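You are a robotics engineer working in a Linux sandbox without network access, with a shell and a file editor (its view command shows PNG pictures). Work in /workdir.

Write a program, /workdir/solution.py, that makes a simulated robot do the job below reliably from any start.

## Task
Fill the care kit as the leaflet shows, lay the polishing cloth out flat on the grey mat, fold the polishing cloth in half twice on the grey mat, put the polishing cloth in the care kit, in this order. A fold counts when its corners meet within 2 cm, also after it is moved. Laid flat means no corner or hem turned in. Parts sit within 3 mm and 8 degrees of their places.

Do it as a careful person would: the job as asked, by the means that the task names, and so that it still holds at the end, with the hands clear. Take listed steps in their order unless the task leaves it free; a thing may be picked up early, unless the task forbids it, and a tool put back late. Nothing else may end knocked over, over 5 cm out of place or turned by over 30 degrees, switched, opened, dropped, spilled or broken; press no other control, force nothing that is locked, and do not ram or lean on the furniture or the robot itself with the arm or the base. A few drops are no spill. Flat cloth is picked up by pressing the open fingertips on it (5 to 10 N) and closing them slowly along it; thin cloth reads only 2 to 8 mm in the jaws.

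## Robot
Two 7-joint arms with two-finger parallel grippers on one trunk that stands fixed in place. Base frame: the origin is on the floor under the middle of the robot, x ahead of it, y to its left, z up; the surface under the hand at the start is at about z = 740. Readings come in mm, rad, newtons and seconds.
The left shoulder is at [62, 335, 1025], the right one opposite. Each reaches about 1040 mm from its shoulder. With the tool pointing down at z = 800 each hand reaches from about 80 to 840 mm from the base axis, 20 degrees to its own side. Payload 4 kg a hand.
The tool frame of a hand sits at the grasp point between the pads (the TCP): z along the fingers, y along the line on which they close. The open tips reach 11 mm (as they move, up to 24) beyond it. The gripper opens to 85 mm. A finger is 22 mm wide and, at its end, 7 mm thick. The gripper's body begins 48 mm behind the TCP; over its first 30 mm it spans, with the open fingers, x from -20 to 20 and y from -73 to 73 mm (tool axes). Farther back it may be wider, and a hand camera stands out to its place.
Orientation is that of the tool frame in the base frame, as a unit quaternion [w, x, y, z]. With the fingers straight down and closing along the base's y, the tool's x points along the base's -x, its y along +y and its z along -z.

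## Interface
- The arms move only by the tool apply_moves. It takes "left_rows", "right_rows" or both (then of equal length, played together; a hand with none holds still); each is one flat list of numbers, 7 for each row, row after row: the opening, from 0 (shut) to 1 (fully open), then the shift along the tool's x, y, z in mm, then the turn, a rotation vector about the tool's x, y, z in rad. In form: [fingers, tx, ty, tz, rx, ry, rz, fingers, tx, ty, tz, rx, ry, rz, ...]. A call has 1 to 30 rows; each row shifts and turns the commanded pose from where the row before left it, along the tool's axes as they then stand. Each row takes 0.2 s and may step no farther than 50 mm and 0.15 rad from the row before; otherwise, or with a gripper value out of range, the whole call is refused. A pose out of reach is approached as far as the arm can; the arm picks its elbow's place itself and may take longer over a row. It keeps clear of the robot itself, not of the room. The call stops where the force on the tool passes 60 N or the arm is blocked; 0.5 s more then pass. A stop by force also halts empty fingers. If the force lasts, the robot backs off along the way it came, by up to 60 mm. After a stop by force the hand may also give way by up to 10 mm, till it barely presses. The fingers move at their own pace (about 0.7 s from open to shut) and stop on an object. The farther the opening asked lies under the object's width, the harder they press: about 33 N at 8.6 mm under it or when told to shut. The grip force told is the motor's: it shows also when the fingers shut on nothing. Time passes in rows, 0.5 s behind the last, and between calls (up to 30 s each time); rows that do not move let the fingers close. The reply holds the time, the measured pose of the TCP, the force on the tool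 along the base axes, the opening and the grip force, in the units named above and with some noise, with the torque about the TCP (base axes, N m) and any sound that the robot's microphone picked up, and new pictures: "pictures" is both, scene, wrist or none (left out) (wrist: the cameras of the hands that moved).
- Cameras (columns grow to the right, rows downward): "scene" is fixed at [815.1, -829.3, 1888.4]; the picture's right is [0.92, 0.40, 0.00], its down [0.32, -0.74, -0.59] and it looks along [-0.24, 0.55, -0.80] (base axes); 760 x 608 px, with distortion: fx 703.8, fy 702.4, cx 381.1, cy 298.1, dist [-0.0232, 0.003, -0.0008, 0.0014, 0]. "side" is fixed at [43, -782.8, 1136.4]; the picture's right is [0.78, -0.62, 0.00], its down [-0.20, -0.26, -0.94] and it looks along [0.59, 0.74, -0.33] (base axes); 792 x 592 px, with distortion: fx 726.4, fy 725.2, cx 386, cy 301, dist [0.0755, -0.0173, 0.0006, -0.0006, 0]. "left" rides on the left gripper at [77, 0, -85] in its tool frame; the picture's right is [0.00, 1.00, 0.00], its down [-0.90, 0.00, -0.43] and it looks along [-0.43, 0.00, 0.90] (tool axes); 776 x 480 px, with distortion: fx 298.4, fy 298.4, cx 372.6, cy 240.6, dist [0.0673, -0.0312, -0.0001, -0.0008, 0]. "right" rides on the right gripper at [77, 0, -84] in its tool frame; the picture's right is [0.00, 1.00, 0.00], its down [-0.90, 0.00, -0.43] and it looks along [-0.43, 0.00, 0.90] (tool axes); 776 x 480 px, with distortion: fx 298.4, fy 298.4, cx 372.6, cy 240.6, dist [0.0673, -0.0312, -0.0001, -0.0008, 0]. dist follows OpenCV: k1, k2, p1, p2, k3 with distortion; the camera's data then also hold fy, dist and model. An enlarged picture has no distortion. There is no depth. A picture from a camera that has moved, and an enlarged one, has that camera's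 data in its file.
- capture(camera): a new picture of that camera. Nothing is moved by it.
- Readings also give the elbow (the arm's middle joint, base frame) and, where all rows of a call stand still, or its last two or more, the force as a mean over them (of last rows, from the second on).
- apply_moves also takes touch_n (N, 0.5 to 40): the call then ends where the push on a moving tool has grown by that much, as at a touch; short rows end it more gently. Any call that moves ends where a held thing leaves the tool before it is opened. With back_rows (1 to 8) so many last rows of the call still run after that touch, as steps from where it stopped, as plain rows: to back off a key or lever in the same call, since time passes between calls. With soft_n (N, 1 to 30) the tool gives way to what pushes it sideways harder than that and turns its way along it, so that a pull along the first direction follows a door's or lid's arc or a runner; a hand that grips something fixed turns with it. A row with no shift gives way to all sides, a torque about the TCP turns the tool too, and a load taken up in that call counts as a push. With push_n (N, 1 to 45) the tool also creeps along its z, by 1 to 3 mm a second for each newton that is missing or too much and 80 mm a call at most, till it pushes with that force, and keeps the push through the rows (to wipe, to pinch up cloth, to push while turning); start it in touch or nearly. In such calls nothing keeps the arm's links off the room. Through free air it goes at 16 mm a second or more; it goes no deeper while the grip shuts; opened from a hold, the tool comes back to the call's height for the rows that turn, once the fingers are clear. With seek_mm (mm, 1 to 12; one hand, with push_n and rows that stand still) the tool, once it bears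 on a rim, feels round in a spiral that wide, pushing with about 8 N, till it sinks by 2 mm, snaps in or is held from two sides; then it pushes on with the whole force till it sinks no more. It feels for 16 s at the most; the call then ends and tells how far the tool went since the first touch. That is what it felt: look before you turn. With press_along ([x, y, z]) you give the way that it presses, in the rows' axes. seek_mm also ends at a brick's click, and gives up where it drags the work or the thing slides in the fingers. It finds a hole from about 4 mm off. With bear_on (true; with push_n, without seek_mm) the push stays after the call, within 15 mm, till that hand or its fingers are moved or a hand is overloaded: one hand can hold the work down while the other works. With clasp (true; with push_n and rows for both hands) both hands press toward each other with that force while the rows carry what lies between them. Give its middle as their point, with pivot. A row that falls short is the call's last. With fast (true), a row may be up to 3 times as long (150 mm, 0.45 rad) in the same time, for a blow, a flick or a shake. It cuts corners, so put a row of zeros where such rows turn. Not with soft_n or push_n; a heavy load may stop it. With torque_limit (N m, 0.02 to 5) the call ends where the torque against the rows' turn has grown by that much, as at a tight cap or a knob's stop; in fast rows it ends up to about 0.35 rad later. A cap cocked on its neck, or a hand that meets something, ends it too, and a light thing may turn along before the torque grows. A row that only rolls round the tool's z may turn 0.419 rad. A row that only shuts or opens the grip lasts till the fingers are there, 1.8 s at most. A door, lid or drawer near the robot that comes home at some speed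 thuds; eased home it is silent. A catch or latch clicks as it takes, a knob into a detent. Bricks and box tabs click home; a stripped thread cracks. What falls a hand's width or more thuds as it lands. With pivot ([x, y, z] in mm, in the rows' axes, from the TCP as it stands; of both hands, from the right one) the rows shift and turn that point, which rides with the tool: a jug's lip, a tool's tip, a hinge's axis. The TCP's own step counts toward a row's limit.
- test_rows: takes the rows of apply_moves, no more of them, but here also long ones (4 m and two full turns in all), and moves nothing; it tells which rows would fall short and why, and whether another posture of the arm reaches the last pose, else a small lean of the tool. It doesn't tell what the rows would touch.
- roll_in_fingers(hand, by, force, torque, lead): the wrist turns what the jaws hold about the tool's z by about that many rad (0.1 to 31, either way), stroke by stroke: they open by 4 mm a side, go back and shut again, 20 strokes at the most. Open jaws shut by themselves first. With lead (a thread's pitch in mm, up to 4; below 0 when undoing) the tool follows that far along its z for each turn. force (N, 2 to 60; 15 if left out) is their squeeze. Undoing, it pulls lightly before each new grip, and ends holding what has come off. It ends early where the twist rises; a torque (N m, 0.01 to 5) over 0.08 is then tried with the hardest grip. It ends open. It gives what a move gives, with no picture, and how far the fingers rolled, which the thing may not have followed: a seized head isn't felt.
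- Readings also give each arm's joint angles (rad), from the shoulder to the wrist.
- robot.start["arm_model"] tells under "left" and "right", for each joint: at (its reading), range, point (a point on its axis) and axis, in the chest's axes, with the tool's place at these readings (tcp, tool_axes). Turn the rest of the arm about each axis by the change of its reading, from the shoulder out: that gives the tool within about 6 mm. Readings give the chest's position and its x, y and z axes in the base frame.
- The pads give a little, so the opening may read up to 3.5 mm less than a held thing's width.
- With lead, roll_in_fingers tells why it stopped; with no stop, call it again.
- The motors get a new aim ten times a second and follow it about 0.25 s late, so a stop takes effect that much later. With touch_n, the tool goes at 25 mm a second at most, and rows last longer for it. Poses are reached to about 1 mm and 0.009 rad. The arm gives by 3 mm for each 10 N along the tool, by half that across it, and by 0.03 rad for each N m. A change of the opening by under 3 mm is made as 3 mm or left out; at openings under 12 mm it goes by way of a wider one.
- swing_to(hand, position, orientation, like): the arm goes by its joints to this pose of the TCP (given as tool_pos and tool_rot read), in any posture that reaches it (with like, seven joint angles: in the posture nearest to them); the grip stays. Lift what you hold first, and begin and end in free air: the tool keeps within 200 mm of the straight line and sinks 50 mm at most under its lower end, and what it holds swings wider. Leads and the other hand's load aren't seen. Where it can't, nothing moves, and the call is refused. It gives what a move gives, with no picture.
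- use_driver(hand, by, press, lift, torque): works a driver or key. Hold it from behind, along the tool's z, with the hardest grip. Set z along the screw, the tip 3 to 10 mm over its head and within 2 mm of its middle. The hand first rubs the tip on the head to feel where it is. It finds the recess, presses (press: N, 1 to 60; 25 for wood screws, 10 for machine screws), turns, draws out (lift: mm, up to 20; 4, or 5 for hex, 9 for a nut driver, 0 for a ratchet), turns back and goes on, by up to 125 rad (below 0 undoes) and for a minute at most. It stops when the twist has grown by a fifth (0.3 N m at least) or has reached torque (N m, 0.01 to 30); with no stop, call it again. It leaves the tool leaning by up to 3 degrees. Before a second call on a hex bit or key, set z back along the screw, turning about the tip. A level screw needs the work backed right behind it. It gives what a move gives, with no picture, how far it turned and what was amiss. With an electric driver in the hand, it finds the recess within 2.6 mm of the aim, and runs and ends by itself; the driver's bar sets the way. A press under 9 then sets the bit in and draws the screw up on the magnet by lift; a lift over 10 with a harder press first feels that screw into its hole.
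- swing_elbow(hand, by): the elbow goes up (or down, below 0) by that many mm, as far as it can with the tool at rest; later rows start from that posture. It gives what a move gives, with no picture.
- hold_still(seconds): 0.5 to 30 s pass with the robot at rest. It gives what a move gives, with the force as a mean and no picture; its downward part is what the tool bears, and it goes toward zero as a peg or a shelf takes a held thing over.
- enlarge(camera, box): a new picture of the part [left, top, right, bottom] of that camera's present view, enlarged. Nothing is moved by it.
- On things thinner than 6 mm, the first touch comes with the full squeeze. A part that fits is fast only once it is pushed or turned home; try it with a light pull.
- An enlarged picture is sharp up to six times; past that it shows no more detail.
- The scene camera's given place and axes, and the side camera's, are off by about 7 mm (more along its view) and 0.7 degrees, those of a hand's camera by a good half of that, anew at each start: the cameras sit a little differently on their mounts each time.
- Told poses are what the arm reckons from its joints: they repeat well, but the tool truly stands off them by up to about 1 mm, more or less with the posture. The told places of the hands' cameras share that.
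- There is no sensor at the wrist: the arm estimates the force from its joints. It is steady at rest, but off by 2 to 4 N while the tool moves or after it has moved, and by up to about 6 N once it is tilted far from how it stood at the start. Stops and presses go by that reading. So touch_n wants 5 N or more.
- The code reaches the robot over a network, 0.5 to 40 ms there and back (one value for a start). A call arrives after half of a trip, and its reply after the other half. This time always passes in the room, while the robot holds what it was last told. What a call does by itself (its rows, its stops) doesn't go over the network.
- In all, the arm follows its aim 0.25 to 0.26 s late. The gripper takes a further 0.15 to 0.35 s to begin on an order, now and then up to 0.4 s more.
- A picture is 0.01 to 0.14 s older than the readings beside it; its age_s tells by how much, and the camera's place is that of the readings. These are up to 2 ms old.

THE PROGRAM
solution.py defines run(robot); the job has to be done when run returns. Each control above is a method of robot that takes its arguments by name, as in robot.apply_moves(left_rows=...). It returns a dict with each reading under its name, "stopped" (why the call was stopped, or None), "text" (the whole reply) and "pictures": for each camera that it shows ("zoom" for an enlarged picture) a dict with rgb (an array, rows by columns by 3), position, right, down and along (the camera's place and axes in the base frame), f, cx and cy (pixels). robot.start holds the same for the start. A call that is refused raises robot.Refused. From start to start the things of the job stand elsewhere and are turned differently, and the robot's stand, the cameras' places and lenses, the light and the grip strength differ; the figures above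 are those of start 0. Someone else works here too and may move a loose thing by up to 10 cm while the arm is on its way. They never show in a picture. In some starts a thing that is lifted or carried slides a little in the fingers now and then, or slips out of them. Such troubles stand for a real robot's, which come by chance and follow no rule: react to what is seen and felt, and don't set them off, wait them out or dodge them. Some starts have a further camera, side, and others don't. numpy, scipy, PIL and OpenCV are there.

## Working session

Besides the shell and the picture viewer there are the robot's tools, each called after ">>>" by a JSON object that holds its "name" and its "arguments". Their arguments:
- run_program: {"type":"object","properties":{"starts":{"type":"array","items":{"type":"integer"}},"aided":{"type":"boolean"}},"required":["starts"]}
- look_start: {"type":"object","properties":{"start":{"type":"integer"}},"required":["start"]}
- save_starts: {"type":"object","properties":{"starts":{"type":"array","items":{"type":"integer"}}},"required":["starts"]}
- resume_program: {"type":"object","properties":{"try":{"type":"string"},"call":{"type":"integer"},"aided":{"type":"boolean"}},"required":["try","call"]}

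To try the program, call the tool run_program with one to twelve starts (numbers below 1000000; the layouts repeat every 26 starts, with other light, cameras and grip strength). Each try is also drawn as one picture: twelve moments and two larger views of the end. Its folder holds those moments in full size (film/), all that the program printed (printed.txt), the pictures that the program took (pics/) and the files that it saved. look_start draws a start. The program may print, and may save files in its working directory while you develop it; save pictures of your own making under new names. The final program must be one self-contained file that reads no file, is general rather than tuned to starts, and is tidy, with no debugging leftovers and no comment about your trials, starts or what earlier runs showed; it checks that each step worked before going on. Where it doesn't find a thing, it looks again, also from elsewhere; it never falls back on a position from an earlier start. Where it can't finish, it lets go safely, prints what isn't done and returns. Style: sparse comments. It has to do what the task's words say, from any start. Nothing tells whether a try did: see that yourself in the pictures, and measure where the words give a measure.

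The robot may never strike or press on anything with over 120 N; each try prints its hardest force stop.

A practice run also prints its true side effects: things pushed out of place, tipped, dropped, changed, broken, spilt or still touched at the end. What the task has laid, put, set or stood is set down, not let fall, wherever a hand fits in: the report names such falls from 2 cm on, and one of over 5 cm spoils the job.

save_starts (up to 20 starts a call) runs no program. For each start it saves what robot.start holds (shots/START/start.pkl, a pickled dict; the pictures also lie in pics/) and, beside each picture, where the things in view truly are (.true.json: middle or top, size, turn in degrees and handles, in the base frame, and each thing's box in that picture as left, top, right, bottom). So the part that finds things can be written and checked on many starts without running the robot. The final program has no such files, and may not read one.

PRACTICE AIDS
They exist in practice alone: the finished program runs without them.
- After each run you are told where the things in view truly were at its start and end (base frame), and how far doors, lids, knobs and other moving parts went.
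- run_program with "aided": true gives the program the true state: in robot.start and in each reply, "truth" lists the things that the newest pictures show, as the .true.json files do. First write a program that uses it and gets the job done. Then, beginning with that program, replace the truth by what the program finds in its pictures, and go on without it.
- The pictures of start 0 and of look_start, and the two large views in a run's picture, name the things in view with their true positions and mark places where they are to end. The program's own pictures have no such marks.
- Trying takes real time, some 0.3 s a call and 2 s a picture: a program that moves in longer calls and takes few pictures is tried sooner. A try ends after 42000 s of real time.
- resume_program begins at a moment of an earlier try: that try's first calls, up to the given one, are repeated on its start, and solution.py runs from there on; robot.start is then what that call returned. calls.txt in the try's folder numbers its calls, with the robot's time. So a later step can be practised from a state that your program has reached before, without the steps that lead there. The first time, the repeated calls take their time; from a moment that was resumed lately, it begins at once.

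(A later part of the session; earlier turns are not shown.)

>>> {"name": "run_program", "arguments": {"starts": [312,313,314,315,316,317,318,319,320,321,322,323], "aided": true}}

```text
start 312: the program crashed; ended at 30 s after 5 calls; force stops 0; side effects: none; picture: runs/043_start312/film.png
truly, at the start (base frame, mm): link tube middle [605.0, 358.0, 769.0], turned -48.0 degrees; cleaner bottle middle [671.0, 206.0, 776.0], turned 177.0 degrees; polish tin middle [589.0, 259.0, 754.0], turned 154.0 degrees; black loupe middle [766.0, 289.0, 757.0], turned -10.0 degrees; polishing cloth middle [627.0, -71.0, 748.0], its own corners [[506.0, -50.0, 741.0], [457.0, -130.0, 749.0], [724.0, -157.0, 741.0], [728.0, 84.0, 742.0]], 44% lying open; grey mat top [615.0, -60.0, 740.0], turned -90.0 degrees; care kit top [557.0, -382.0, 745.0], turned -90.0 degrees; care kit middle [595.0, -382.0, 753.0], turned -90.0 degrees
truly, at the end (base frame, mm): link tube middle [605.0, 358.0, 769.0], turned -48.0 degrees; cleaner bottle middle [671.0, 206.0, 776.0], turned 177.0 degrees; polish tin middle [589.0, 259.0, 754.0], turned 154.0 degrees; black loupe middle [766.0, 289.0, 757.0], turned -10.0 degrees; polishing cloth middle [627.0, -71.0, 748.0], its own corners [[506.0, -50.0, 741.0], [457.0, -130.0, 749.0], [724.0, -157.0, 741.0], [728.0, 84.0, 742.0]], 44% lying open; grey mat top [615.0, -60.0, 740.0], turned -90.0 degrees; care kit top [557.0, -382.0, 745.0], turned -90.0 degrees; care kit middle [595.0, -382.0, 753.0], turned -90.0 degrees; steel clamp nut middle [478.0, -744.0, 755.0], turned -90.0 degrees; tool rest middle [545.0, -766.0, 765.0], turned -90.0 degrees; brass bearing cap middle [618.0, -770.0, 752.0], turned -90.0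 degrees; clamp board middle [512.0, -766.0, 753.0], turned -90.0 degrees; steel clamp nut middle [478.0, -788.0, 755.0], turned -90.0 degrees; care kit leaflet middle [884.0, -69.0, 873.0], turned -89.0 degrees; headstock middle [690.0, -798.0, 769.0], turned -90.0 degrees; brass bearing cap middle [618.0, -826.0, 752.0], turned -90.0 degrees
Traceback (most recent call last):
  File "solution.py", line 1481, in run
    robot = Spy(robot); arms = Arms(robot); mat, kit, views = survey(arms)
                                                              ~~~~~~^^^^^^
  File "solution.py", line 1453, in survey
    mat, kit, views = _survey(arms); log('cal', ints(mat), TRUTH['grey mat_top']['top'], arms.mounts); return mat, kit, views
                                                ^^^^
NameError: name 'ints' is not defined. Did you mean: 'int'?

start 313: the program crashed; ended at 29 s after 5 calls; force stops 0; side effects: none; picture: runs/043_start313/film.png
truly, at the start (base frame, mm): link tube middle [663.0, 289.0, 769.0], turned 45.0 degrees; cleaner bottle middle [741.0, 306.0, 776.0], turned 0.0 degrees; polish tin middle [769.0, 427.0, 754.0], turned 79.0 degrees; black loupe middle [667.0, 229.0, 757.0], turned 131.0 degrees; polishing cloth middle [710.0, -27.0, 748.0], its own corners [[600.0, 24.0, 741.0], [531.0, -37.0, 748.0], [783.0, -134.0, 741.0], [853.0, 94.0, 741.0]], 44% lying open; grey mat top [715.0, -10.0, 740.0], turned -90.0 degrees; care kit top [657.0, -332.0, 745.0], turned -90.0 degrees; care kit middle [695.0, -332.0, 753.0], turned -90.0 degrees
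truly, at the end (base frame, mm): link tube middle [663.0, 289.0, 769.0], turned 45.0 degrees; cleaner bottle middle [741.0, 306.0, 776.0], turned 0.0 degrees; polish tin middle [769.0, 427.0, 754.0], turned 79.0 degrees; black loupe middle [667.0, 229.0, 757.0], turned 131.0 degrees; polishing cloth middle [710.0, -27.0, 748.0], its own corners [[600.0, 24.0, 741.0], [531.0, -37.0, 748.0], [783.0, -134.0, 741.0], [853.0, 94.0, 741.0]], 44% lying open; grey mat top [715.0, -10.0, 740.0], turned -90.0 degrees; care kit top [657.0, -332.0, 745.0], turned -90.0 degrees; care kit middle [695.0, -332.0, 753.0], turned -90.0 degrees; tool rest middle [645.0, -716.0, 765.0], turned -90.0 degrees; brass bearing cap middle [718.0, -720.0, 752.0], turned -90.0 degrees; clamp board middle [612.0, -716.0, 753.0], turned -90.0 degrees; care kit leaflet middle [1020.0, -83.0, 873.0], turned -90.0 degrees; headstock middle [790.0, -748.0, 769.0], turned -90.0 degrees
Traceback (most recent call last):
  File "solution.py", line 1481, in run
    robot = Spy(robot); arms = Arms(robot); mat, kit, views = survey(arms)
                                                              ~~~~~~^^^^^^
  File "solution.py", line 1453, in survey
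    mat, kit, views = _survey(arms); log('cal', ints(mat), TRUTH['grey mat_top']['top'], arms.mounts); return mat, kit, views
                                                ^^^^
NameError: name 'ints' is not defined. Did you mean: 'int'?

start 314: the program crashed; ended at 29 s after 5 calls; force stops 0; side effects: none; picture: runs/043_start314/film.png
truly, at the start (base frame, mm): link tube middle [605.0, 343.0, 769.0], turned -121.0 degrees; cleaner bottle middle [523.0, 251.0, 776.0], turned -161.0 degrees; polish tin middle [660.0, 263.0, 754.0], turned 72.0 degrees; black loupe middle [743.0, 316.0, 757.0], turned -96.0 degrees; polishing cloth middle [665.0, 26.0, 748.0], its own corners [[545.0, 4.0, 741.0], [524.0, -85.0, 748.0], [785.0, -22.0, 741.0], [710.0, 206.0, 742.0]], 44% lying open; grey mat top [665.0, -10.0, 740.0], turned -90.0 degrees; care kit top [607.0, -332.0, 745.0], turned -90.0 degrees; care kit middle [645.0, -332.0, 753.0], turned -90.0 degrees
truly, at the end (base frame, mm): link tube middle [605.0, 343.0, 769.0], turned -121.0 degrees; cleaner bottle middle [523.0, 251.0, 776.0], turned -161.0 degrees; polish tin middle [660.0, 263.0, 754.0], turned 72.0 degrees; black loupe middle [743.0, 316.0, 757.0], turned -96.0 degrees; polishing cloth middle [665.0, 26.0, 748.0], its own corners [[545.0, 4.0, 741.0], [524.0, -85.0, 748.0], [785.0, -22.0, 741.0], [710.0, 206.0, 742.0]], 44% lying open; grey mat top [665.0, -10.0, 740.0], turned -90.0 degrees; care kit top [607.0, -332.0, 745.0], turned -90.0 degrees; care kit middle [645.0, -332.0, 753.0], turned -90.0 degrees; steel clamp nut middle [528.0, -694.0, 755.0], turned -90.0 degrees; tool rest middle [595.0, -716.0, 765.0], turned -90.0 degrees; brass bearing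 cap middle [668.0, -720.0, 752.0], turned -90.0 degrees; clamp board middle [562.0, -716.0, 753.0], turned -90.0 degrees; headstock middle [740.0, -748.0, 769.0], turned -90.0 degrees; brass bearing cap middle [668.0, -776.0, 752.0], turned -90.0 degrees
Traceback (most recent call last):
  File "solution.py", line 1481, in run
    robot = Spy(robot); arms = Arms(robot); mat, kit, views = survey(arms)
                                                              ~~~~~~^^^^^^
  File "solution.py", line 1453, in survey
    mat, kit, views = _survey(arms); log('cal', ints(mat), TRUTH['grey mat_top']['top'], arms.mounts); return mat, kit, views
                                                ^^^^
NameError: name 'ints' is not defined. Did you mean: 'int'?

start 315: the program crashed; ended at 29 s after 5 calls; force stops 0; side effects: none; picture: runs/043_start315/film.png
truly, at the start (base frame, mm): link tube middle [771.0, 270.0, 769.0], turned -60.0 degrees; cleaner bottle middle [721.0, 241.0, 776.0], turned 149.0 degrees; polish tin middle [671.0, 306.0, 754.0], turned 82.0 degrees; black loupe middle [607.0, 369.0, 757.0], turned 38.0 degrees; polishing cloth middle [703.0, 17.0, 748.0], its own corners [[582.0, 40.0, 741.0], [531.0, -36.0, 749.0], [797.0, -73.0, 741.0], [809.0, 169.0, 742.0]], 44% lying open; grey mat top [715.0, -10.0, 740.0], turned -90.0 degrees; care kit top [657.0, -332.0, 745.0], turned -90.0 degrees; care kit middle [695.0, -332.0, 753.0], turned -90.0 degrees
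truly, at the end (base frame, mm): link tube middle [771.0, 270.0, 769.0], turned -60.0 degrees; cleaner bottle middle [721.0, 241.0, 776.0], turned 149.0 degrees; polish tin middle [671.0, 306.0, 754.0], turned 82.0 degrees; black loupe middle [607.0, 369.0, 757.0], turned 38.0 degrees; polishing cloth middle [703.0, 17.0, 748.0], its own corners [[582.0, 40.0, 741.0], [531.0, -36.0, 749.0], [797.0, -73.0, 741.0], [809.0, 169.0, 742.0]], 44% lying open; care kit top [657.0, -332.0, 745.0], turned -90.0 degrees; care kit middle [695.0, -332.0, 753.0], turned -90.0 degrees; steel clamp nut middle [578.0, -694.0, 755.0], turned -90.0 degrees; tool rest middle [645.0, -716.0, 765.0], turned -90.0 degrees; brass bearing cap middle [718.0, -720.0, 752.0], turned -90.0 degrees; clamp board middle [612.0, -716.0, 753.0], turned -90.0 degrees; steel clamp nut middle [578.0, -738.0, 755.0], turned -90.0 degrees; care kit leaflet middle [972.0, 6.0, 873.0], turned -92.0 degrees; headstock middle [790.0, -748.0, 769.0], turned -90.0 degrees
Traceback (most recent call last):
  File "solution.py", line 1481, in run
    robot = Spy(robot); arms = Arms(robot); mat, kit, views = survey(arms)
                                                              ~~~~~~^^^^^^
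  File "solution.py", line 1453, in survey
    mat, kit, views = _survey(arms); log('cal', ints(mat), TRUTH['grey mat_top']['top'], arms.mounts); return mat, kit, views
                                                ^^^^
NameError: name 'ints' is not defined. Did you mean: 'int'?

start 316: the program crashed; ended at 29 s after 5 calls; force stops 0; side effects: none; picture: runs/043_start316/film.png
truly, at the start (base frame, mm): link tube middle [554.0, 398.0, 769.0], turned 162.0 degrees; cleaner bottle middle [542.0, 258.0, 776.0], turned -160.0 degrees; polish tin middle [718.0, 300.0, 754.0], turned -124.0 degrees; black loupe middle [609.0, 278.0, 757.0], turned -77.0 degrees; polishing cloth middle [602.0, 53.0, 748.0], its own corners [[488.0, 96.0, 741.0], [424.0, 30.0, 749.0], [683.0, -49.0, 741.0], [736.0, 184.0, 742.0]], 45% lying open; grey mat top [615.0, 40.0, 740.0], turned -90.0 degrees; care kit top [557.0, -282.0, 745.0], turned -90.0 degrees; care kit middle [595.0, -282.0, 753.0], turned -90.0 degrees; care kit leaflet middle [915.0, -130.0, 873.0], turned -79.0 degrees
truly, at the end (base frame, mm): link tube middle [554.0, 398.0, 769.0], turned 162.0 degrees; cleaner bottle middle [542.0, 258.0, 776.0], turned -160.0 degrees; polish tin middle [718.0, 300.0, 754.0], turned -124.0 degrees; black loupe middle [609.0, 278.0, 757.0], turned -77.0 degrees; polishing cloth middle [602.0, 53.0, 748.0], its own corners [[488.0, 96.0, 741.0], [424.0, 30.0, 749.0], [683.0, -49.0, 741.0], [736.0, 184.0, 742.0]], 45% lying open; grey mat top [615.0, 40.0, 740.0], turned -90.0 degrees; care kit top [557.0, -282.0, 745.0], turned -90.0 degrees; care kit middle [595.0, -282.0, 753.0], turned -90.0 degrees; care kit leaflet middle [915.0, -130.0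, 873.0], turned -79.0 degrees; tool rest middle [545.0, -666.0, 765.0], turned -90.0 degrees; steel clamp nut middle [478.0, -644.0, 755.0], turned -90.0 degrees; brass bearing cap middle [618.0, -670.0, 752.0], turned -90.0 degrees; clamp board middle [512.0, -666.0, 753.0], turned -90.0 degrees; steel clamp nut middle [478.0, -688.0, 755.0], turned -90.0 degrees; headstock middle [690.0, -698.0, 769.0], turned -90.0 degrees
Traceback (most recent call last):
  File "solution.py", line 1481, in run
    robot = Spy(robot); arms = Arms(robot); mat, kit, views = survey(arms)
                                                              ~~~~~~^^^^^^
  File "solution.py", line 1453, in survey
    mat, kit, views = _survey(arms); log('cal', ints(mat), TRUTH['grey mat_top']['top'], arms.mounts); return mat, kit, views
                                                ^^^^
NameError: name 'ints' is not defined. Did you mean: 'int'?

start 317: the program crashed; ended at 26 s after 5 calls; force stops 0; side effects: none; picture: runs/043_start317/film.png
truly, at the start (base frame, mm): link tube middle [484.0, 324.0, 769.0], turned -56.0 degrees; cleaner bottle middle [427.0, 252.0, 776.0], turned -24.0 degrees; polish tin middle [663.0, 262.0, 754.0], turned -157.0 degrees; black loupe middle [620.0, 413.0, 757.0], turned 21.0 degrees; polishing cloth middle [605.0, 37.0, 748.0], its own corners [[484.0, 49.0, 741.0], [439.0, -30.0, 748.0], [709.0, -43.0, 741.0], [699.0, 198.0, 742.0]], 44% lying open; grey mat top [615.0, 40.0, 740.0], turned -90.0 degrees; care kit top [557.0, -282.0, 745.0], turned -90.0 degrees; care kit middle [595.0, -282.0, 753.0], turned -90.0 degrees; care kit leaflet middle [895.0, -41.0, 873.0], turned -83.0 degrees
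truly, at the end (base frame, mm): link tube middle [484.0, 324.0, 769.0], turned -56.0 degrees; cleaner bottle middle [427.0, 252.0, 776.0], turned -24.0 degrees; polish tin middle [663.0, 262.0, 754.0], turned -157.0 degrees; black loupe middle [620.0, 413.0, 757.0], turned 21.0 degrees; polishing cloth middle [605.0, 37.0, 748.0], its own corners [[484.0, 49.0, 741.0], [439.0, -30.0, 748.0], [709.0, -43.0, 741.0], [699.0, 198.0, 742.0]], 44% lying open; grey mat top [615.0, 40.0, 740.0], turned -90.0 degrees; care kit top [557.0, -282.0, 745.0], turned -90.0 degrees; care kit middle [595.0, -282.0, 753.0], turned -90.0 degrees; tool rest middle [545.0, -666.0, 765.0], turned -90.0 degrees; steel clamp nut middle [478.0, -644.0, 755.0], turned -90.0 degrees; brass bearing cap middle [618.0, -670.0, 752.0], turned -90.0 degrees; care kit leaflet middle [895.0, -41.0, 873.0], turned -83.0 degrees; clamp board middle [512.0, -666.0, 753.0], turned -90.0 degrees; steel clamp nut middle [478.0, -688.0, 755.0], turned -90.0 degrees; headstock middle [690.0, -698.0, 769.0], turned -90.0 degrees; brass bearing cap middle [618.0, -726.0, 752.0], turned -90.0 degrees
Traceback (most recent call last):
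  File "solution.py", line 1481, in run
    robot = Spy(robot); arms = Arms(robot); mat, kit, views = survey(arms)
                                                              ~~~~~~^^^^^^
  File "solution.py", line 1453, in survey
    mat, kit, views = _survey(arms); log('cal', ints(mat), TRUTH['grey mat_top']['top'], arms.mounts); return mat, kit, views
                                                ^^^^
NameError: name 'ints' is not defined. Did you mean: 'int'?

start 318: the program crashed; ended at 29 s after 5 calls; force stops 0; side effects: none; picture: runs/043_start318/film.png
truly, at the start (base frame, mm): link tube middle [772.0, 351.0, 769.0], turned 83.0 degrees; cleaner bottle middle [702.0, 399.0, 776.0], turned -2.0 degrees; polish tin middle [556.0, 254.0, 754.0], turned -10.0 degrees; black loupe middle [458.0, 287.0, 757.0], turned -9.0 degrees; polishing cloth middle [657.0, 15.0, 747.0], its own corners [[539.0, -15.0, 741.0], [522.0, -104.0, 745.0], [780.0, -25.0, 741.0], [693.0, 198.0, 741.0]], 44% lying open; grey mat top [615.0, -10.0, 740.0], turned -90.0 degrees; care kit top [557.0, -332.0, 745.0], turned -90.0 degrees; care kit middle [595.0, -332.0, 753.0], turned -90.0 degrees; care kit leaflet middle [911.0, -109.0, 873.0], turned -96.0 degrees
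truly, at the end (base frame, mm): link tube middle [772.0, 351.0, 769.0], turned 83.0 degrees; cleaner bottle middle [702.0, 399.0, 776.0], turned -2.0 degrees; polish tin middle [556.0, 254.0, 754.0], turned -10.0 degrees; black loupe middle [458.0, 287.0, 757.0], turned -9.0 degrees; polishing cloth middle [657.0, 15.0, 747.0], its own corners [[539.0, -15.0, 741.0], [522.0, -104.0, 745.0], [780.0, -25.0, 741.0], [693.0, 198.0, 741.0]], 44% lying open; grey mat top [615.0, -10.0, 740.0], turned -90.0 degrees; care kit top [557.0, -332.0, 745.0], turned -90.0 degrees; care kit middle [595.0, -332.0, 753.0], turned -90.0 degrees; steel clamp nut middle [478.0, -694.0, 755.0], turned -90.0 degrees; care kit leaflet middle [911.0, -109.0, 873.0], turned -96.0 degrees; clamp board middle [512.0, -716.0, 753.0], turned -90.0 degrees
Traceback (most recent call last):
  File "solution.py", line 1481, in run
    robot = Spy(robot); arms = Arms(robot); mat, kit, views = survey(arms)
                                                              ~~~~~~^^^^^^
  File "solution.py", line 1453, in survey
    mat, kit, views = _survey(arms); log('cal', ints(mat), TRUTH['grey mat_top']['top'], arms.mounts); return mat, kit, views
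                                                ^^^^
NameError: name 'ints' is not defined. Did you mean: 'int'?

start 319: the program crashed; ended at 29 s after 5 calls; force stops 0; side effects: none; picture: runs/043_start319/film.png
truly, at the start (base frame, mm): link tube middle [719.0, 203.0, 769.0], turned 174.0 degrees; cleaner bottle middle [400.0, 178.0, 776.0], turned 180.0 degrees; polish tin middle [541.0, 337.0, 754.0], turned -51.0 degrees; black loupe middle [557.0, 218.0, 757.0], turned 67.0 degrees; polishing cloth middle [546.0, -59.0, 748.0], its own corners [[426.0, -30.0, 741.0], [374.0, -103.0, 742.0], [635.0, -151.0, 741.0], [660.0, 88.0, 742.0]], 44% lying open; grey mat top [565.0, -60.0, 740.0], turned -90.0 degrees; care kit top [507.0, -382.0, 745.0], turned -90.0 degrees; care kit middle [545.0, -382.0, 753.0], turned -90.0 degrees; care kit leaflet middle [848.0, -254.0, 873.0], turned -87.0 degrees
truly, at the end (base frame, mm): link tube middle [719.0, 203.0, 769.0], turned 174.0 degrees; cleaner bottle middle [400.0, 178.0, 776.0], turned 180.0 degrees; polish tin middle [541.0, 337.0, 754.0], turned -51.0 degrees; black loupe middle [557.0, 218.0, 757.0], turned 67.0 degrees; polishing cloth middle [546.0, -59.0, 748.0], its own corners [[426.0, -30.0, 741.0], [374.0, -103.0, 742.0], [635.0, -151.0, 741.0], [660.0, 88.0, 742.0]], 44% lying open; grey mat top [565.0, -60.0, 740.0], turned -90.0 degrees; care kit top [507.0, -382.0, 745.0], turned -90.0 degrees; care kit middle [545.0, -382.0, 753.0], turned -90.0 degrees; care kit leaflet middle [848.0, -254.0, 873.0], turned -87.0 degrees; steel clamp nut middle [428.0, -744.0, 755.0], turned -90.0 degrees; tool rest middle [495.0, -766.0, 765.0], turned -90.0 degrees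; brass bearing cap middle [568.0, -770.0, 752.0], turned -90.0 degrees; clamp board middle [462.0, -766.0, 753.0], turned -90.0 degrees; steel clamp nut middle [428.0, -788.0, 755.0], turned -90.0 degrees; headstock middle [640.0, -798.0, 769.0], turned -90.0 degrees; brass bearing cap middle [568.0, -826.0, 752.0], turned -90.0 degrees
Traceback (most recent call last):
  File "solution.py", line 1481, in run
    robot = Spy(robot); arms = Arms(robot); mat, kit, views = survey(arms)
                                                              ~~~~~~^^^^^^
  File "solution.py", line 1453, in survey
    mat, kit, views = _survey(arms); log('cal', ints(mat), TRUTH['grey mat_top']['top'], arms.mounts); return mat, kit, views
                                                ^^^^
NameError: name 'ints' is not defined. Did you mean: 'int'?

start 320: the program crashed; ended at 25 s after 5 calls; force stops 0; side effects: none; picture: runs/043_start320/film.png
truly, at the start (base frame, mm): link tube middle [545.0, 432.0, 769.0], turned 167.0 degrees; cleaner bottle middle [523.0, 307.0, 776.0], turned 12.0 degrees; polish tin middle [677.0, 376.0, 754.0], turned -81.0 degrees; black loupe middle [703.0, 288.0, 757.0], turned 141.0 degrees; polishing cloth middle [634.0, 41.0, 747.0], its own corners [[513.0, 56.0, 741.0], [465.0, -18.0, 743.0], [734.0, -42.0, 741.0], [734.0, 198.0, 742.0]], 44% lying open; grey mat top [665.0, 40.0, 740.0], turned -90.0 degrees; care kit top [607.0, -282.0, 745.0], turned -90.0 degrees; care kit middle [645.0, -282.0, 753.0], turned -90.0 degrees; care kit leaflet middle [921.0, 1.0, 873.0], turned -92.0 degrees
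truly, at the end (base frame, mm): link tube middle [545.0, 432.0, 769.0], turned 167.0 degrees; cleaner bottle middle [523.0, 307.0, 776.0], turned 12.0 degrees; polish tin middle [677.0, 376.0, 754.0], turned -81.0 degrees; black loupe middle [703.0, 288.0, 757.0], turned 141.0 degrees; polishing cloth middle [634.0, 41.0, 747.0], its own corners [[513.0, 56.0, 741.0], [465.0, -18.0, 743.0], [734.0, -42.0, 741.0], [734.0, 198.0, 742.0]], 44% lying open; care kit top [607.0, -282.0, 745.0], turned -90.0 degrees; care kit middle [645.0, -282.0, 753.0], turned -90.0 degrees; steel clamp nut middle [528.0, -644.0, 755.0], turned -90.0 degrees; tool rest middle [595.0, -666.0, 765.0], turned -90.0 degrees; brass bearing cap middle [668.0, -670.0, 752.0], turned -90.0 degrees; care kit leaflet middle [921.0, 1.0, 873.0], turned -92.0 degrees; clamp board middle [562.0, -666.0, 753.0], turned -90.0 degrees; steel clamp nut middle [528.0, -688.0, 755.0], turned -90.0 degrees; headstock middle [740.0, -698.0, 769.0], turned -90.0 degrees
Traceback (most recent call last):
  File "solution.py", line 1481, in run
    robot = Spy(robot); arms = Arms(robot); mat, kit, views = survey(arms)
                                                              ~~~~~~^^^^^^
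  File "solution.py", line 1453, in survey
    mat, kit, views = _survey(arms); log('cal', ints(mat), TRUTH['grey mat_top']['top'], arms.mounts); return mat, kit, views
                                                ^^^^
NameError: name 'ints' is not defined. Did you mean: 'int'?

start 321: the program crashed; ended at 29 s after 5 calls; force stops 0; side effects: none; picture: runs/043_start321/film.png
truly, at the start (base frame, mm): link tube middle [697.0, 231.0, 769.0], turned 101.0 degrees; cleaner bottle middle [735.0, 301.0, 776.0], turned 152.0 degrees; polish tin middle [883.0, 173.0, 754.0], turned -104.0 degrees; black loupe middle [496.0, 199.0, 757.0], turned 95.0 degrees; polishing cloth middle [605.0, -24.0, 748.0], its own corners [[499.0, 38.0, 741.0], [426.0, -19.0, 748.0], [665.0, -140.0, 741.0], [757.0, 84.0, 742.0]], 44% lying open; grey mat top [615.0, -60.0, 740.0], turned -90.0 degrees; care kit top [557.0, -382.0, 745.0], turned -90.0 degrees; care kit middle [595.0, -382.0, 753.0], turned -90.0 degrees
truly, at the end (base frame, mm): link tube middle [697.0, 231.0, 769.0], turned 101.0 degrees; cleaner bottle middle [735.0, 301.0, 776.0], turned 152.0 degrees; polish tin middle [883.0, 173.0, 754.0], turned -104.0 degrees; black loupe middle [496.0, 199.0, 757.0], turned 95.0 degrees; polishing cloth middle [605.0, -24.0, 748.0], its own corners [[499.0, 38.0, 741.0], [426.0, -19.0, 748.0], [665.0, -140.0, 741.0], [757.0, 84.0, 742.0]], 44% lying open; grey mat top [615.0, -60.0, 740.0], turned -90.0 degrees; care kit top [557.0, -382.0, 745.0], turned -90.0 degrees; care kit middle [595.0, -382.0, 753.0], turned -90.0 degrees; care kit leaflet middle [912.0, -196.0, 873.0], turned -91.0 degrees; clamp board middle [512.0, -766.0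, 753.0], turned -90.0 degrees
Traceback (most recent call last):
  File "solution.py", line 1481, in run
    robot = Spy(robot); arms = Arms(robot); mat, kit, views = survey(arms)
                                                              ~~~~~~^^^^^^
  File "solution.py", line 1453, in survey
    mat, kit, views = _survey(arms); log('cal', ints(mat), TRUTH['grey mat_top']['top'], arms.mounts); return mat, kit, views
                                                ^^^^
NameError: name 'ints' is not defined. Did you mean: 'int'?

start 322: the program crashed; ended at 29 s after 5 calls; force stops 0; side effects: none; picture: runs/043_start322/film.png
truly, at the start (base frame, mm): link tube middle [706.0, 179.0, 769.0], turned -83.0 degrees; cleaner bottle middle [610.0, 230.0, 776.0], turned 128.0 degrees; polish tin middle [886.0, 196.0, 754.0], turned 113.0 degrees; black loupe middle [714.0, 382.0, 757.0], turned 87.0 degrees; polishing cloth middle [628.0, -70.0, 748.0], its own corners [[512.0, -33.0, 741.0], [452.0, -104.0, 746.0], [713.0, -168.0, 741.0], [752.0, 68.0, 741.0]], 44% lying open; grey mat top [615.0, -60.0, 740.0], turned -90.0 degrees; care kit top [557.0, -382.0, 745.0], turned -90.0 degrees
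truly, at the end (base frame, mm): link tube middle [706.0, 179.0, 769.0], turned -83.0 degrees; cleaner bottle middle [610.0, 230.0, 776.0], turned 128.0 degrees; polish tin middle [886.0, 196.0, 754.0], turned 113.0 degrees; black loupe middle [714.0, 382.0, 757.0], turned 87.0 degrees; polishing cloth middle [628.0, -70.0, 748.0], its own corners [[512.0, -33.0, 741.0], [452.0, -104.0, 746.0], [713.0, -168.0, 741.0], [752.0, 68.0, 741.0]], 44% lying open; grey mat top [615.0, -60.0, 740.0], turned -90.0 degrees; care kit top [557.0, -382.0, 745.0], turned -90.0 degrees; care kit middle [595.0, -382.0, 753.0], turned -90.0 degrees; steel clamp nut middle [478.0, -744.0, 755.0], turned -90.0 degrees; brass bearing cap middle [618.0, -770.0, 752.0], turned -90.0 degrees; care kit leaflet middle [909.0, -153.0, 873.0], turned -99.0 degrees; clamp board middle [512.0, -766.0, 753.0], turned -90.0 degrees; steel clamp nut middle [478.0, -788.0, 755.0], turned -90.0 degrees; headstock middle [690.0, -798.0, 769.0], turned -90.0 degrees
Traceback (most recent call last):
  File "solution.py", line 1481, in run
    robot = Spy(robot); arms = Arms(robot); mat, kit, views = survey(arms)
                                                              ~~~~~~^^^^^^
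  File "solution.py", line 1453, in survey
    mat, kit, views = _survey(arms); log('cal', ints(mat), TRUTH['grey mat_top']['top'], arms.mounts); return mat, kit, views
                                                ^^^^
NameError: name 'ints' is not defined. Did you mean: 'int'?

start 323: the program crashed; ended at 26 s after 5 calls; force stops 0; side effects: none; picture: runs/043_start323/film.png
truly, at the start (base frame, mm): link tube middle [680.0, 305.0, 769.0], turned 121.0 degrees; cleaner bottle middle [550.0, 344.0, 776.0], turned -97.0 degrees; polish tin middle [574.0, 265.0, 754.0], turned -179.0 degrees; black loupe middle [710.0, 255.0, 757.0], turned -129.0 degrees; polishing cloth middle [709.0, 42.0, 748.0], its own corners [[589.0, 17.0, 741.0], [571.0, -70.0, 742.0], [826.0, -7.0, 741.0], [750.0, 224.0, 742.0]], 44% lying open; grey mat top [665.0, 40.0, 740.0], turned -90.0 degrees; care kit top [607.0, -282.0, 745.0], turned -90.0 degrees; care kit middle [645.0, -282.0, 753.0], turned -90.0 degrees
truly, at the end (base frame, mm): link tube middle [680.0, 305.0, 769.0], turned 121.0 degrees; cleaner bottle middle [550.0, 344.0, 776.0], turned -97.0 degrees; polish tin middle [574.0, 265.0, 754.0], turned -179.0 degrees; black loupe middle [710.0, 255.0, 757.0], turned -129.0 degrees; polishing cloth middle [709.0, 42.0, 748.0], its own corners [[589.0, 17.0, 741.0], [571.0, -70.0, 742.0], [826.0, -7.0, 741.0], [750.0, 224.0, 742.0]], 44% lying open; grey mat top [665.0, 40.0, 740.0], turned -90.0 degrees; care kit top [607.0, -282.0, 745.0], turned -90.0 degrees; care kit middle [645.0, -282.0, 753.0], turned -90.0 degrees; brass bearing cap middle [668.0, -670.0, 752.0], turned -90.0 degrees; clamp board middle [562.0, -666.0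, 753.0], turned -90.0 degrees; care kit leaflet middle [970.0, -51.0, 873.0], turned -80.0 degrees; headstock middle [740.0, -698.0, 769.0], turned -90.0 degrees; brass bearing cap middle [668.0, -726.0, 752.0], turned -90.0 degrees
Traceback (most recent call last):
  File "solution.py", line 1481, in run
    robot = Spy(robot); arms = Arms(robot); mat, kit, views = survey(arms)
                                                              ~~~~~~^^^^^^
  File "solution.py", line 1453, in survey
    mat, kit, views = _survey(arms); log('cal', ints(mat), TRUTH['grey mat_top']['top'], arms.mounts); return mat, kit, views
                                                ^^^^
NameError: name 'ints' is not defined. Did you mean: 'int'?
```

```bash
cd /workdir; cat dev/w1.py; echo ------; cat dev/fake.py; echo ------; cat dev/t9.py; echo; cat dev/mkr.sh; cat dev/e2.py; cat dev/show.sh; python -m pyflakes --version
```

```text
def note(self, tag):
    log('   ', tag, widths(self.arms), 'ten %.1f' % self.arms.tension(), ints(tc()[0]))
    if tag == 'plough':
        self.arms.go({h: Pose() for h in HANDS}, pictures='wrist')
Folder.note = note
def run(robot):
    robot = Spy(robot); arms = Arms(robot); mat, kit = survey(arms); f = Folder(arms, mat, kit); k = STARTS.index(startno()) if startno() in STARTS else 0
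    v1, v2 = [(dict(shift=3.5), dict(width=42)), (dict(shift=0), dict(width=42, bare=9)), (dict(shift=3.5, width=30), dict(width=50)), (dict(shift=0), dict(width=50, bare=9))][k % 4]
    log(v1, v2)
    try:
        square = f.fold_twice(f.fold_once(f.flatten(1), **v1), **v2)
        if k >= 4: square = f.square_up(square)
        f.excess(square)
        f.stow(square)
    except Trouble as e:
        log('TROUBLE', repr(e)); say(arms, 'trouble', *HANDS); arms.go({h: Pose() for h in HANDS}, pictures='both')
STARTS = [156, 157, 158, 159, 160, 161, 162, 164, 167, 171, 175, 178]
------
"""Kinematic stand-in for the robot, to catch plain bugs before a run."""
import sys,os,pickle,numpy as np
from scipy.spatial.transform import Rotation as R
sys.path.insert(0,'/workdir/dev')
class Fake:
    class Refused(Exception): pass
    def __init__(s,start):
        s.start=start; s.r=dict(start); s.rows=0; s.calls=0; s.script=[]
    def apply_moves(s,left_rows=None,right_rows=None,**k):
        r=dict(s.r); s.calls+=1
        if left_rows and right_rows: assert len(left_rows)==len(right_rows)
        for h,rows in(('left',left_rows),('right',right_rows)):
            if not rows: continue
            rows=np.array(rows).reshape(-1,7); assert 1<=len(rows)<=30 and np.isfinite(rows).all(); n=len(rows)
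            p=np.array(r[h+'_tool_pos']); q=r[h+'_tool_rot']; A=R.from_quat([*q[1:],q[0]])
            for w in rows:
                assert np.linalg.norm(w[1:4])<=50 and np.linalg.norm(w[4:])<=.15
                p=p+A.apply(w[1:4]); A=A*R.from_rotvec(w[4:])
            q=A.as_quat(); r[h+'_tool_pos']=p.tolist(); r[h+'_tool_rot']=[q[3],*q[:3]]; r[h+'_grip_width']=max(2.4,w[0]*85)
        r['t']=round(r['t']+n*.2+.5,1); r['stopped']=None; r['text']=''; r['pictures']={}
        if k.get('pictures'): r['pictures']=s.script.pop(0) if s.script else s.last
        if r['pictures']: s.last=r['pictures']
        s.r=r; return r
    def swing_to(s,hand,position,orientation,like):
        r=dict(s.r); r[hand+'_tool_pos']=position; r[hand+'_tool_rot']=orientation; r['text']=''; r['pictures']={}; s.r=r; return r
------
# dry run of the parts stage with true places instead of pictures
import sys,os,time,inspect; sys.path.insert(0,'/workdir/dev')
from fake import Fake
from truth import start,truth
os.makedirs('/tmp/start0',exist_ok=True); os.chdir('/tmp/start0'); open('log.txt','w')
exec(''.join(open('/workdir/src/'+f).read() for f in sorted(os.listdir('/workdir/src')) if f[0]<'j'))
W={}
def cloth_mask(views,chart):
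    m=np.zeros(chart.points.shape[:2],np.uint8); C=np.array(T['polishing cloth']['corners']+T['polishing cloth']['own_corners'])[:,:2]
    cv2.fillConvexPoly(m,cv2.convexHull(np.int32((C-chart.origin[:2])/chart.cell)[:,::-1].copy()),1); return m
def locate(part,views,centre,half):
    s=W[part]; return s if (abs(s.foot-centre)[:2]<half).all() else None
track_kit=lambda v,k,e:k
foot_in_hand=lambda p,v,f,a:f
def is_seated(p,v,f): W[p]=Sighting(f,UP,1); return True
class F(Fake):
    def apply_moves(s,**k):
        for h in HANDS:
            rows=k.get(h+'_rows')
            if not rows: continue
            p=np.array(s.r[h+'_tool_pos']); q=s.r[h+'_tool_rot']; A=Rotation.from_quat([*q[1:],q[0]]); L=[]
            for w in np.reshape(rows,(-1,7)):
                p=p+A.apply(w[1:4]); A=A*Rotation.from_rotvec(w[4:]); L.append(stretch(h,Pose(p,A.as_matrix())))
            if max(L)>712 or min(L)<280: print('   reach',h,int(min(L)),int(max(L)),[f.function for f in inspect.stack()[2:6]])
        k.pop('pictures',None); r=Fake.apply_moves(s,**k); r['left_finger_force']=r['right_finger_force']=20; return r
Arms.look=lambda self,*legs,free=True,**o:(self.go(*legs,**o),{h:None for h in HANDS})[1]
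Arms.ease=lambda self:None
_shift=Packer.shift
def shift(self,part,grip):
    _shift(self,part,grip); W[part]=self.seen[part]; OUT.append(f"{grip.hand[0]}{grip.azimuth:.0f}/{grip.lean}/{grip.room:.0f}>{np.round(self.mat.local(W[part].foot)).astype(int)}")
Packer.shift=shift
_ins=Packer.insert
def ins(self,part,grip): _ins(self,part,grip); OUT.append(f"IN-{part.colour[:3]}{grip.azimuth:.0f}/{grip.room:.0f}")
Packer.insert=ins
rng=np.random.default_rng(1)
for s in range(26):
    T=truth(s); mx,my=T['grey mat_top']['top'][:2]; rb=F(start(s)); arms=Arms(rb); mat=Frame(mx,my,0); kit=Frame(mx+92,my-322,0); OUT=[]
    for h in HANDS: arms.swing(h,Pose(vec(520,SIDE[h]*230,1000),aim(0,28)))
    for p in PARTS: W[p]=Sighting(level(T[p.name]['centre'],740),UP,1)
    if len(sys.argv)>1:
        p=PARTS[s%4]; ax=heading(rng.uniform(0,360)) if s%7 else -UP; W[p]=Sighting(mat.at(rng.uniform(-170,100),rng.uniform(-380,200))+UP*sink(p,ax),ax,1); OUT.append(f"{np.round(mat.local(W[p].foot))} {bearing(-ax):.0f}")
    t=time.time()
    try: Packer(arms,mat,kit,[]).fill()
    except Trouble as e: OUT.append(repr(e))
    print(s,rb.r['t'],'cpu %.1f'%(time.time()-t),*OUT)

#!/bin/bash
# dev/mkr.sh source_run experiment.py : builds a resume experiment
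cd /workdir; n=$(ls runs | tail -1 | cut -c1-3); cat src/[a-i]_*.py dev/spy.py dev/w0.py dev/v0.py "$2" > solution.py
echo "FIRST = $((10#$n + 1))" >> solution.py; echo "CAL = \"$(grep -h '^cal' runs/$1/log.txt | head -1)\"" >> solution.py; python -c "compile(open('solution.py').read(),'s','exec')"
def note(self, tag):
    log('   ', tag, widths(self.arms), ints(tc()[0]))
Folder.note = note
def run(robot):
    arms, f = resumed(robot, CAL); log(os.getcwd(), variant()); mat = f.mat
    v1 = [dict(sweep=58), dict(stop=-20), dict(iron=-1.5, stop=-3)][variant() % 3]; log(v1)
    sq = f.fold_twice(f.look(azimuth=20), **v1); log(ints(tc()[0])); snap(arms, level(sq.centre, CLOTH + 20), 110)
#!/bin/bash
cd /workdir; date; for r in $(ls runs | tail -${1:-1}); do tail -n +2 runs/$r/log.txt | cut -c1-240; done
python - "$@" <<'PY'
import sys, glob, cv2, os
sys.path.insert(0, 'dev'); from mont import mont
n = int(sys.argv[1]) if len(sys.argv) > 1 else 1
fs = [f for r in sorted(os.listdir('runs'))[-n:] for f in sorted(glob.glob(f'runs/{r}/pics/*zoom.png'))]; W = int(sys.argv[3]) if len(sys.argv) > 3 else 520
ims = [cv2.resize(cv2.imread(f), (W, int(W * .78)), interpolation=cv2.INTER_AREA) for f in fs]
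if ims: cv2.imwrite('view/z.png', mont(ims, int(sys.argv[2]) if len(sys.argv) > 2 else 3, 1.0, [f[5:8] + '/' + f[-12:-9] for f in fs]))
PY
python3.13: No module named pyflakes
```

```bash
cd /workdir; cat dev/v0.py; git -C /workdir log --oneline 2>/dev/null | head -3; grep -n "def ints\|def widths\|def tc" -r dev src_v25 | head; ls runs/024_start157 | head -30
```

```text
def resumed(robot, text):
    robot = Spy(robot); arms = Arms(robot)
    m = eval(re.search(r"cal (\[.*?\]) (\[.*?\])", text)[2]); M = eval(re.search(r"(\{'left.*?\})", text)[1], {'array': np.array})
    for h in HANDS: arms.mounts[h][:] = M[h]; arms.goal[h] = arms.goal[h]._replace(width=85 if arms.goal[h].width > 84 else arms.goal[h].width)
    log(text); mat = Frame(m[0] + 0.5, m[1], 0); return arms, Folder(arms, mat, Frame(mat.x + 92, mat.y - 322, 0))
def snap(arms, centre, half=170, cam='side'):
    if cam not in CAMS:
        try: CAMS[cam] = arms.robot.capture(camera=cam)['pictures'][cam]
        except Exception: CAMS[cam] = None
    c = CAMS[cam]
    if c is None: return
    d = centre - c["position"]; z = d @ c["along"]; u, v = c["cx"] + c["f"] * d @ c["right"] / z, c["cy"] + c["f"] * d @ c["down"] / z
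    k = half * c["f"] / z; H, W = c["rgb"].shape[:2]
    arms.robot.enlarge(camera=cam, box=[int(max(0, u - k)), int(max(0, v - k * .78)), int(min(W, u + k)), int(min(H, v + k * .78))])
CAMS = {}
def variant():
    """Counts the runs of this solution, so that several resumes in a row try several variants."""
    mine = int(os.path.basename(os.getcwd())[:3]) if os.path.basename(os.getcwd())[:3].isdigit() else 0
    return mine - FIRST
calls.txt
film
film.png
log.txt
pics
printed.txt
r000.pkl
r003.pkl
r004.pkl
r005.pkl
r006.pkl
r017.pkl
r019.pkl
r021.pkl
r027.pkl
r030.pkl
r035.pkl
r039.pkl
r045.pkl
solution.py
```

```bash
cd /workdir; grep -n "^def ints\|^def widths\|^def tc\|^ints\|^tc \|^widths" -A6 runs/042*/solution.py | head -60; echo; sed -n '/development only/,$p' runs/042*/solution.py | tail -n +28 | head -90
```

```text
937:def ints(a): return np.round(a).astype(int).tolist()
938:def tc():
939-    c = TRUTH['polishing cloth']; return np.array(c['own_corners'], float), c
940-def cloth_truth():
941-    C, c = tc(); P = C[:, :2]
942-    return f"T {ints(P)} open={c['lies_open']} top={c['top_z']:.0f} max={max(norm(a - b) for a in P for b in P):.0f}"
943-def traced(cls, name, after=None):
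944-    old = getattr(cls, name)
--
951:def widths(arms): return ' '.join(f"{h[0]}={arms.read(h, 'grip_width')}/{arms.read(h, 'finger_force'):.0f}" for h in HANDS)
952-def seen(self, o, *a, **k): log(f"  [{self.arms.robot.n}] see A={o.area:.3f} L={ints(o.lengths)} tips={[int(t.angle) for t in o.tips()]}", cloth_truth())
953-for name in ('spread', 'tug', 'shake_out', 'put_down', 'fold_once', 'fold_twice', 'stow', 'flatten', 'untuck'): traced(Folder, name)
954-traced(Folder, 'look', seen); traced(Folder, 'stow', seen)
955-traced(Folder, 'pinch', lambda self, r, grip, width, *a, **k: log('   pinch', width, widths(self.arms)))
956-def over(self, r, views, point, az):
957-    d = (tc()[0] - point) @ heading(az); log('   overhang', ints(r), 'true far up/low', ints(d[[2, 3]]), 'near up/low', ints(-d[[1, 0]]))

    def __getattr__(self, name):
        def call(**kw):
            r = getattr(self.robot, name)(**kw); self.n += 1; self.note(r, name); return r
        return call
def ints(a): return np.round(a).astype(int).tolist()
def tc():
    c = TRUTH['polishing cloth']; return np.array(c['own_corners'], float), c
def cloth_truth():
    C, c = tc(); P = C[:, :2]
    return f"T {ints(P)} open={c['lies_open']} top={c['top_z']:.0f} max={max(norm(a - b) for a in P for b in P):.0f}"
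def traced(cls, name, after=None):
    old = getattr(cls, name)
    def new(self, *a, **k):
        if after is None: log(f"[{self.arms.robot.n}] t={self.arms.reply['t']} {name}")
        r = old(self, *a, **k)
        if after: after(self, r, *a, **k)
        return r
    setattr(cls, name, new)
def widths(arms): return ' '.join(f"{h[0]}={arms.read(h, 'grip_width')}/{arms.read(h, 'finger_force'):.0f}" for h in HANDS)
def seen(self, o, *a, **k): log(f"  [{self.arms.robot.n}] see A={o.area:.3f} L={ints(o.lengths)} tips={[int(t.angle) for t in o.tips()]}", cloth_truth())
for name in ('spread', 'tug', 'shake_out', 'put_down', 'fold_once', 'fold_twice', 'stow', 'flatten', 'untuck'): traced(Folder, name)
traced(Folder, 'look', seen); traced(Folder, 'stow', seen)
traced(Folder, 'pinch', lambda self, r, grip, width, *a, **k: log('   pinch', width, widths(self.arms)))
def over(self, r, views, point, az):
    d = (tc()[0] - point) @ heading(az); log('   overhang', ints(r), 'true far up/low', ints(d[[2, 3]]), 'near up/low', ints(-d[[1, 0]]))
traced(Folder, 'overhang', over)
def posture(self, r, *a, **k):
    log('   ease' if not a else '   swing', r, self.reply['t'], *[np.array(self.read(h, 'joint angles')) for h in HANDS])
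_swing = Arms.swing
def swing(self, hand, pose):
    t, q = self.reply['t'], np.array(self.read(hand, 'joint angles')); r = _swing(self, hand, pose)
    log('   swing', hand[0], r, '%.1fs' % (self.reply['t'] - t), q, np.array(self.read(hand, 'joint angles'))); return r
Arms.swing = swing
def survey(arms):
    high = {h: Pose(vec(520, SIDE[h] * 230, TABLE + 330), aim(0, 28), 85) for h in HANDS}
    for h in HANDS:
        if not arms.swing(h, high[h]): arms.go({h: Pose(level(arms.goal[h].place, TABLE + 320))}, *arms.facing(h, 0))
    views = arms.look(high)
    mat = find_mat(list(views.values())); kit = find_kit(views["right"], vec(700, -300, 0), (250, 250)); views = list(views.items())
    for az, y in ((-60, 40), (60, -20)):
        views += arms.look({"right": Pose(kit.at(-110, y, TABLE + 150), aim(az, 25)), "left": Pose(mat.at(-110, 200 + az, TABLE + 230), aim(-az, 25))}).items()
    mat, kit, e = calibrate(views, arms.mounts, mat, kit); log('cal', ints(mat), TRUTH['grey mat_top']['top'], arms.mounts)
    return mat, kit
def resumed(robot, text):
    robot = Spy(robot); arms = Arms(robot)
    m = eval(re.search(r"cal (\[.*?\]) (\[.*?\])", text)[2]); M = eval(re.search(r"(\{'left.*?\})", text)[1], {'array': np.array})
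    for h in HANDS: arms.mounts[h][:] = M[h]; arms.goal[h] = arms.goal[h]._replace(width=85 if arms.goal[h].width > 84 else arms.goal[h].width)
    log(text); mat = Frame(m[0] + 0.5, m[1], 0); return arms, Folder(arms, mat, Frame(mat.x + 92, mat.y - 322, 0))
def snap(arms, centre, half=170, cam='side'):
    if cam not in CAMS:
        try: CAMS[cam] = arms.robot.capture(camera=cam)['pictures'][cam]
        except Exception: CAMS[cam] = None
    c = CAMS[cam]
    if c is None: return
    d = centre - c["position"]; z = d @ c["along"]; u, v = c["cx"] + c["f"] * d @ c["right"] / z, c["cy"] + c["f"] * d @ c["down"] / z
    k = half * c["f"] / z; H, W = c["rgb"].shape[:2]
    arms.robot.enlarge(camera=cam, box=[int(max(0, u - k)), int(max(0, v - k * .78)), int(min(W, u + k)), int(min(H, v + k * .78))])
CAMS = {}
def variant():
    """Counts the runs of this solution, so that several resumes in a row try several variants."""
    mine = int(os.path.basename(os.getcwd())[:3]) if os.path.basename(os.getcwd())[:3].isdigit() else 0
    return mine - FIRST
def note(self, tag):
    log('   ', tag, widths(self.arms), ints(tc()[0]))
Folder.note = note
def run(robot):
    arms, f = resumed(robot, CAL); log(os.getcwd(), variant()); mat = f.mat
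    v1 = [dict(sweep=58), dict(stop=-20), dict(iron=-1.5, stop=-3)][variant() % 3]; log(v1)
    sq = f.fold_twice(f.look(azimuth=20), **v1); log(ints(tc()[0])); snap(arms, level(sq.centre, CLOTH + 20), 110)
FIRST = 40
CAL = "cal [715, -10, 0] [715.0, -10.0, 740.0] {'left': array([-1.5,  1.2, -3.1,  2. ,  2.7, -1.3]), 'right': array([-2.8,  2.5,  9.9,  0.5, -0.7,  0.9])}"
```

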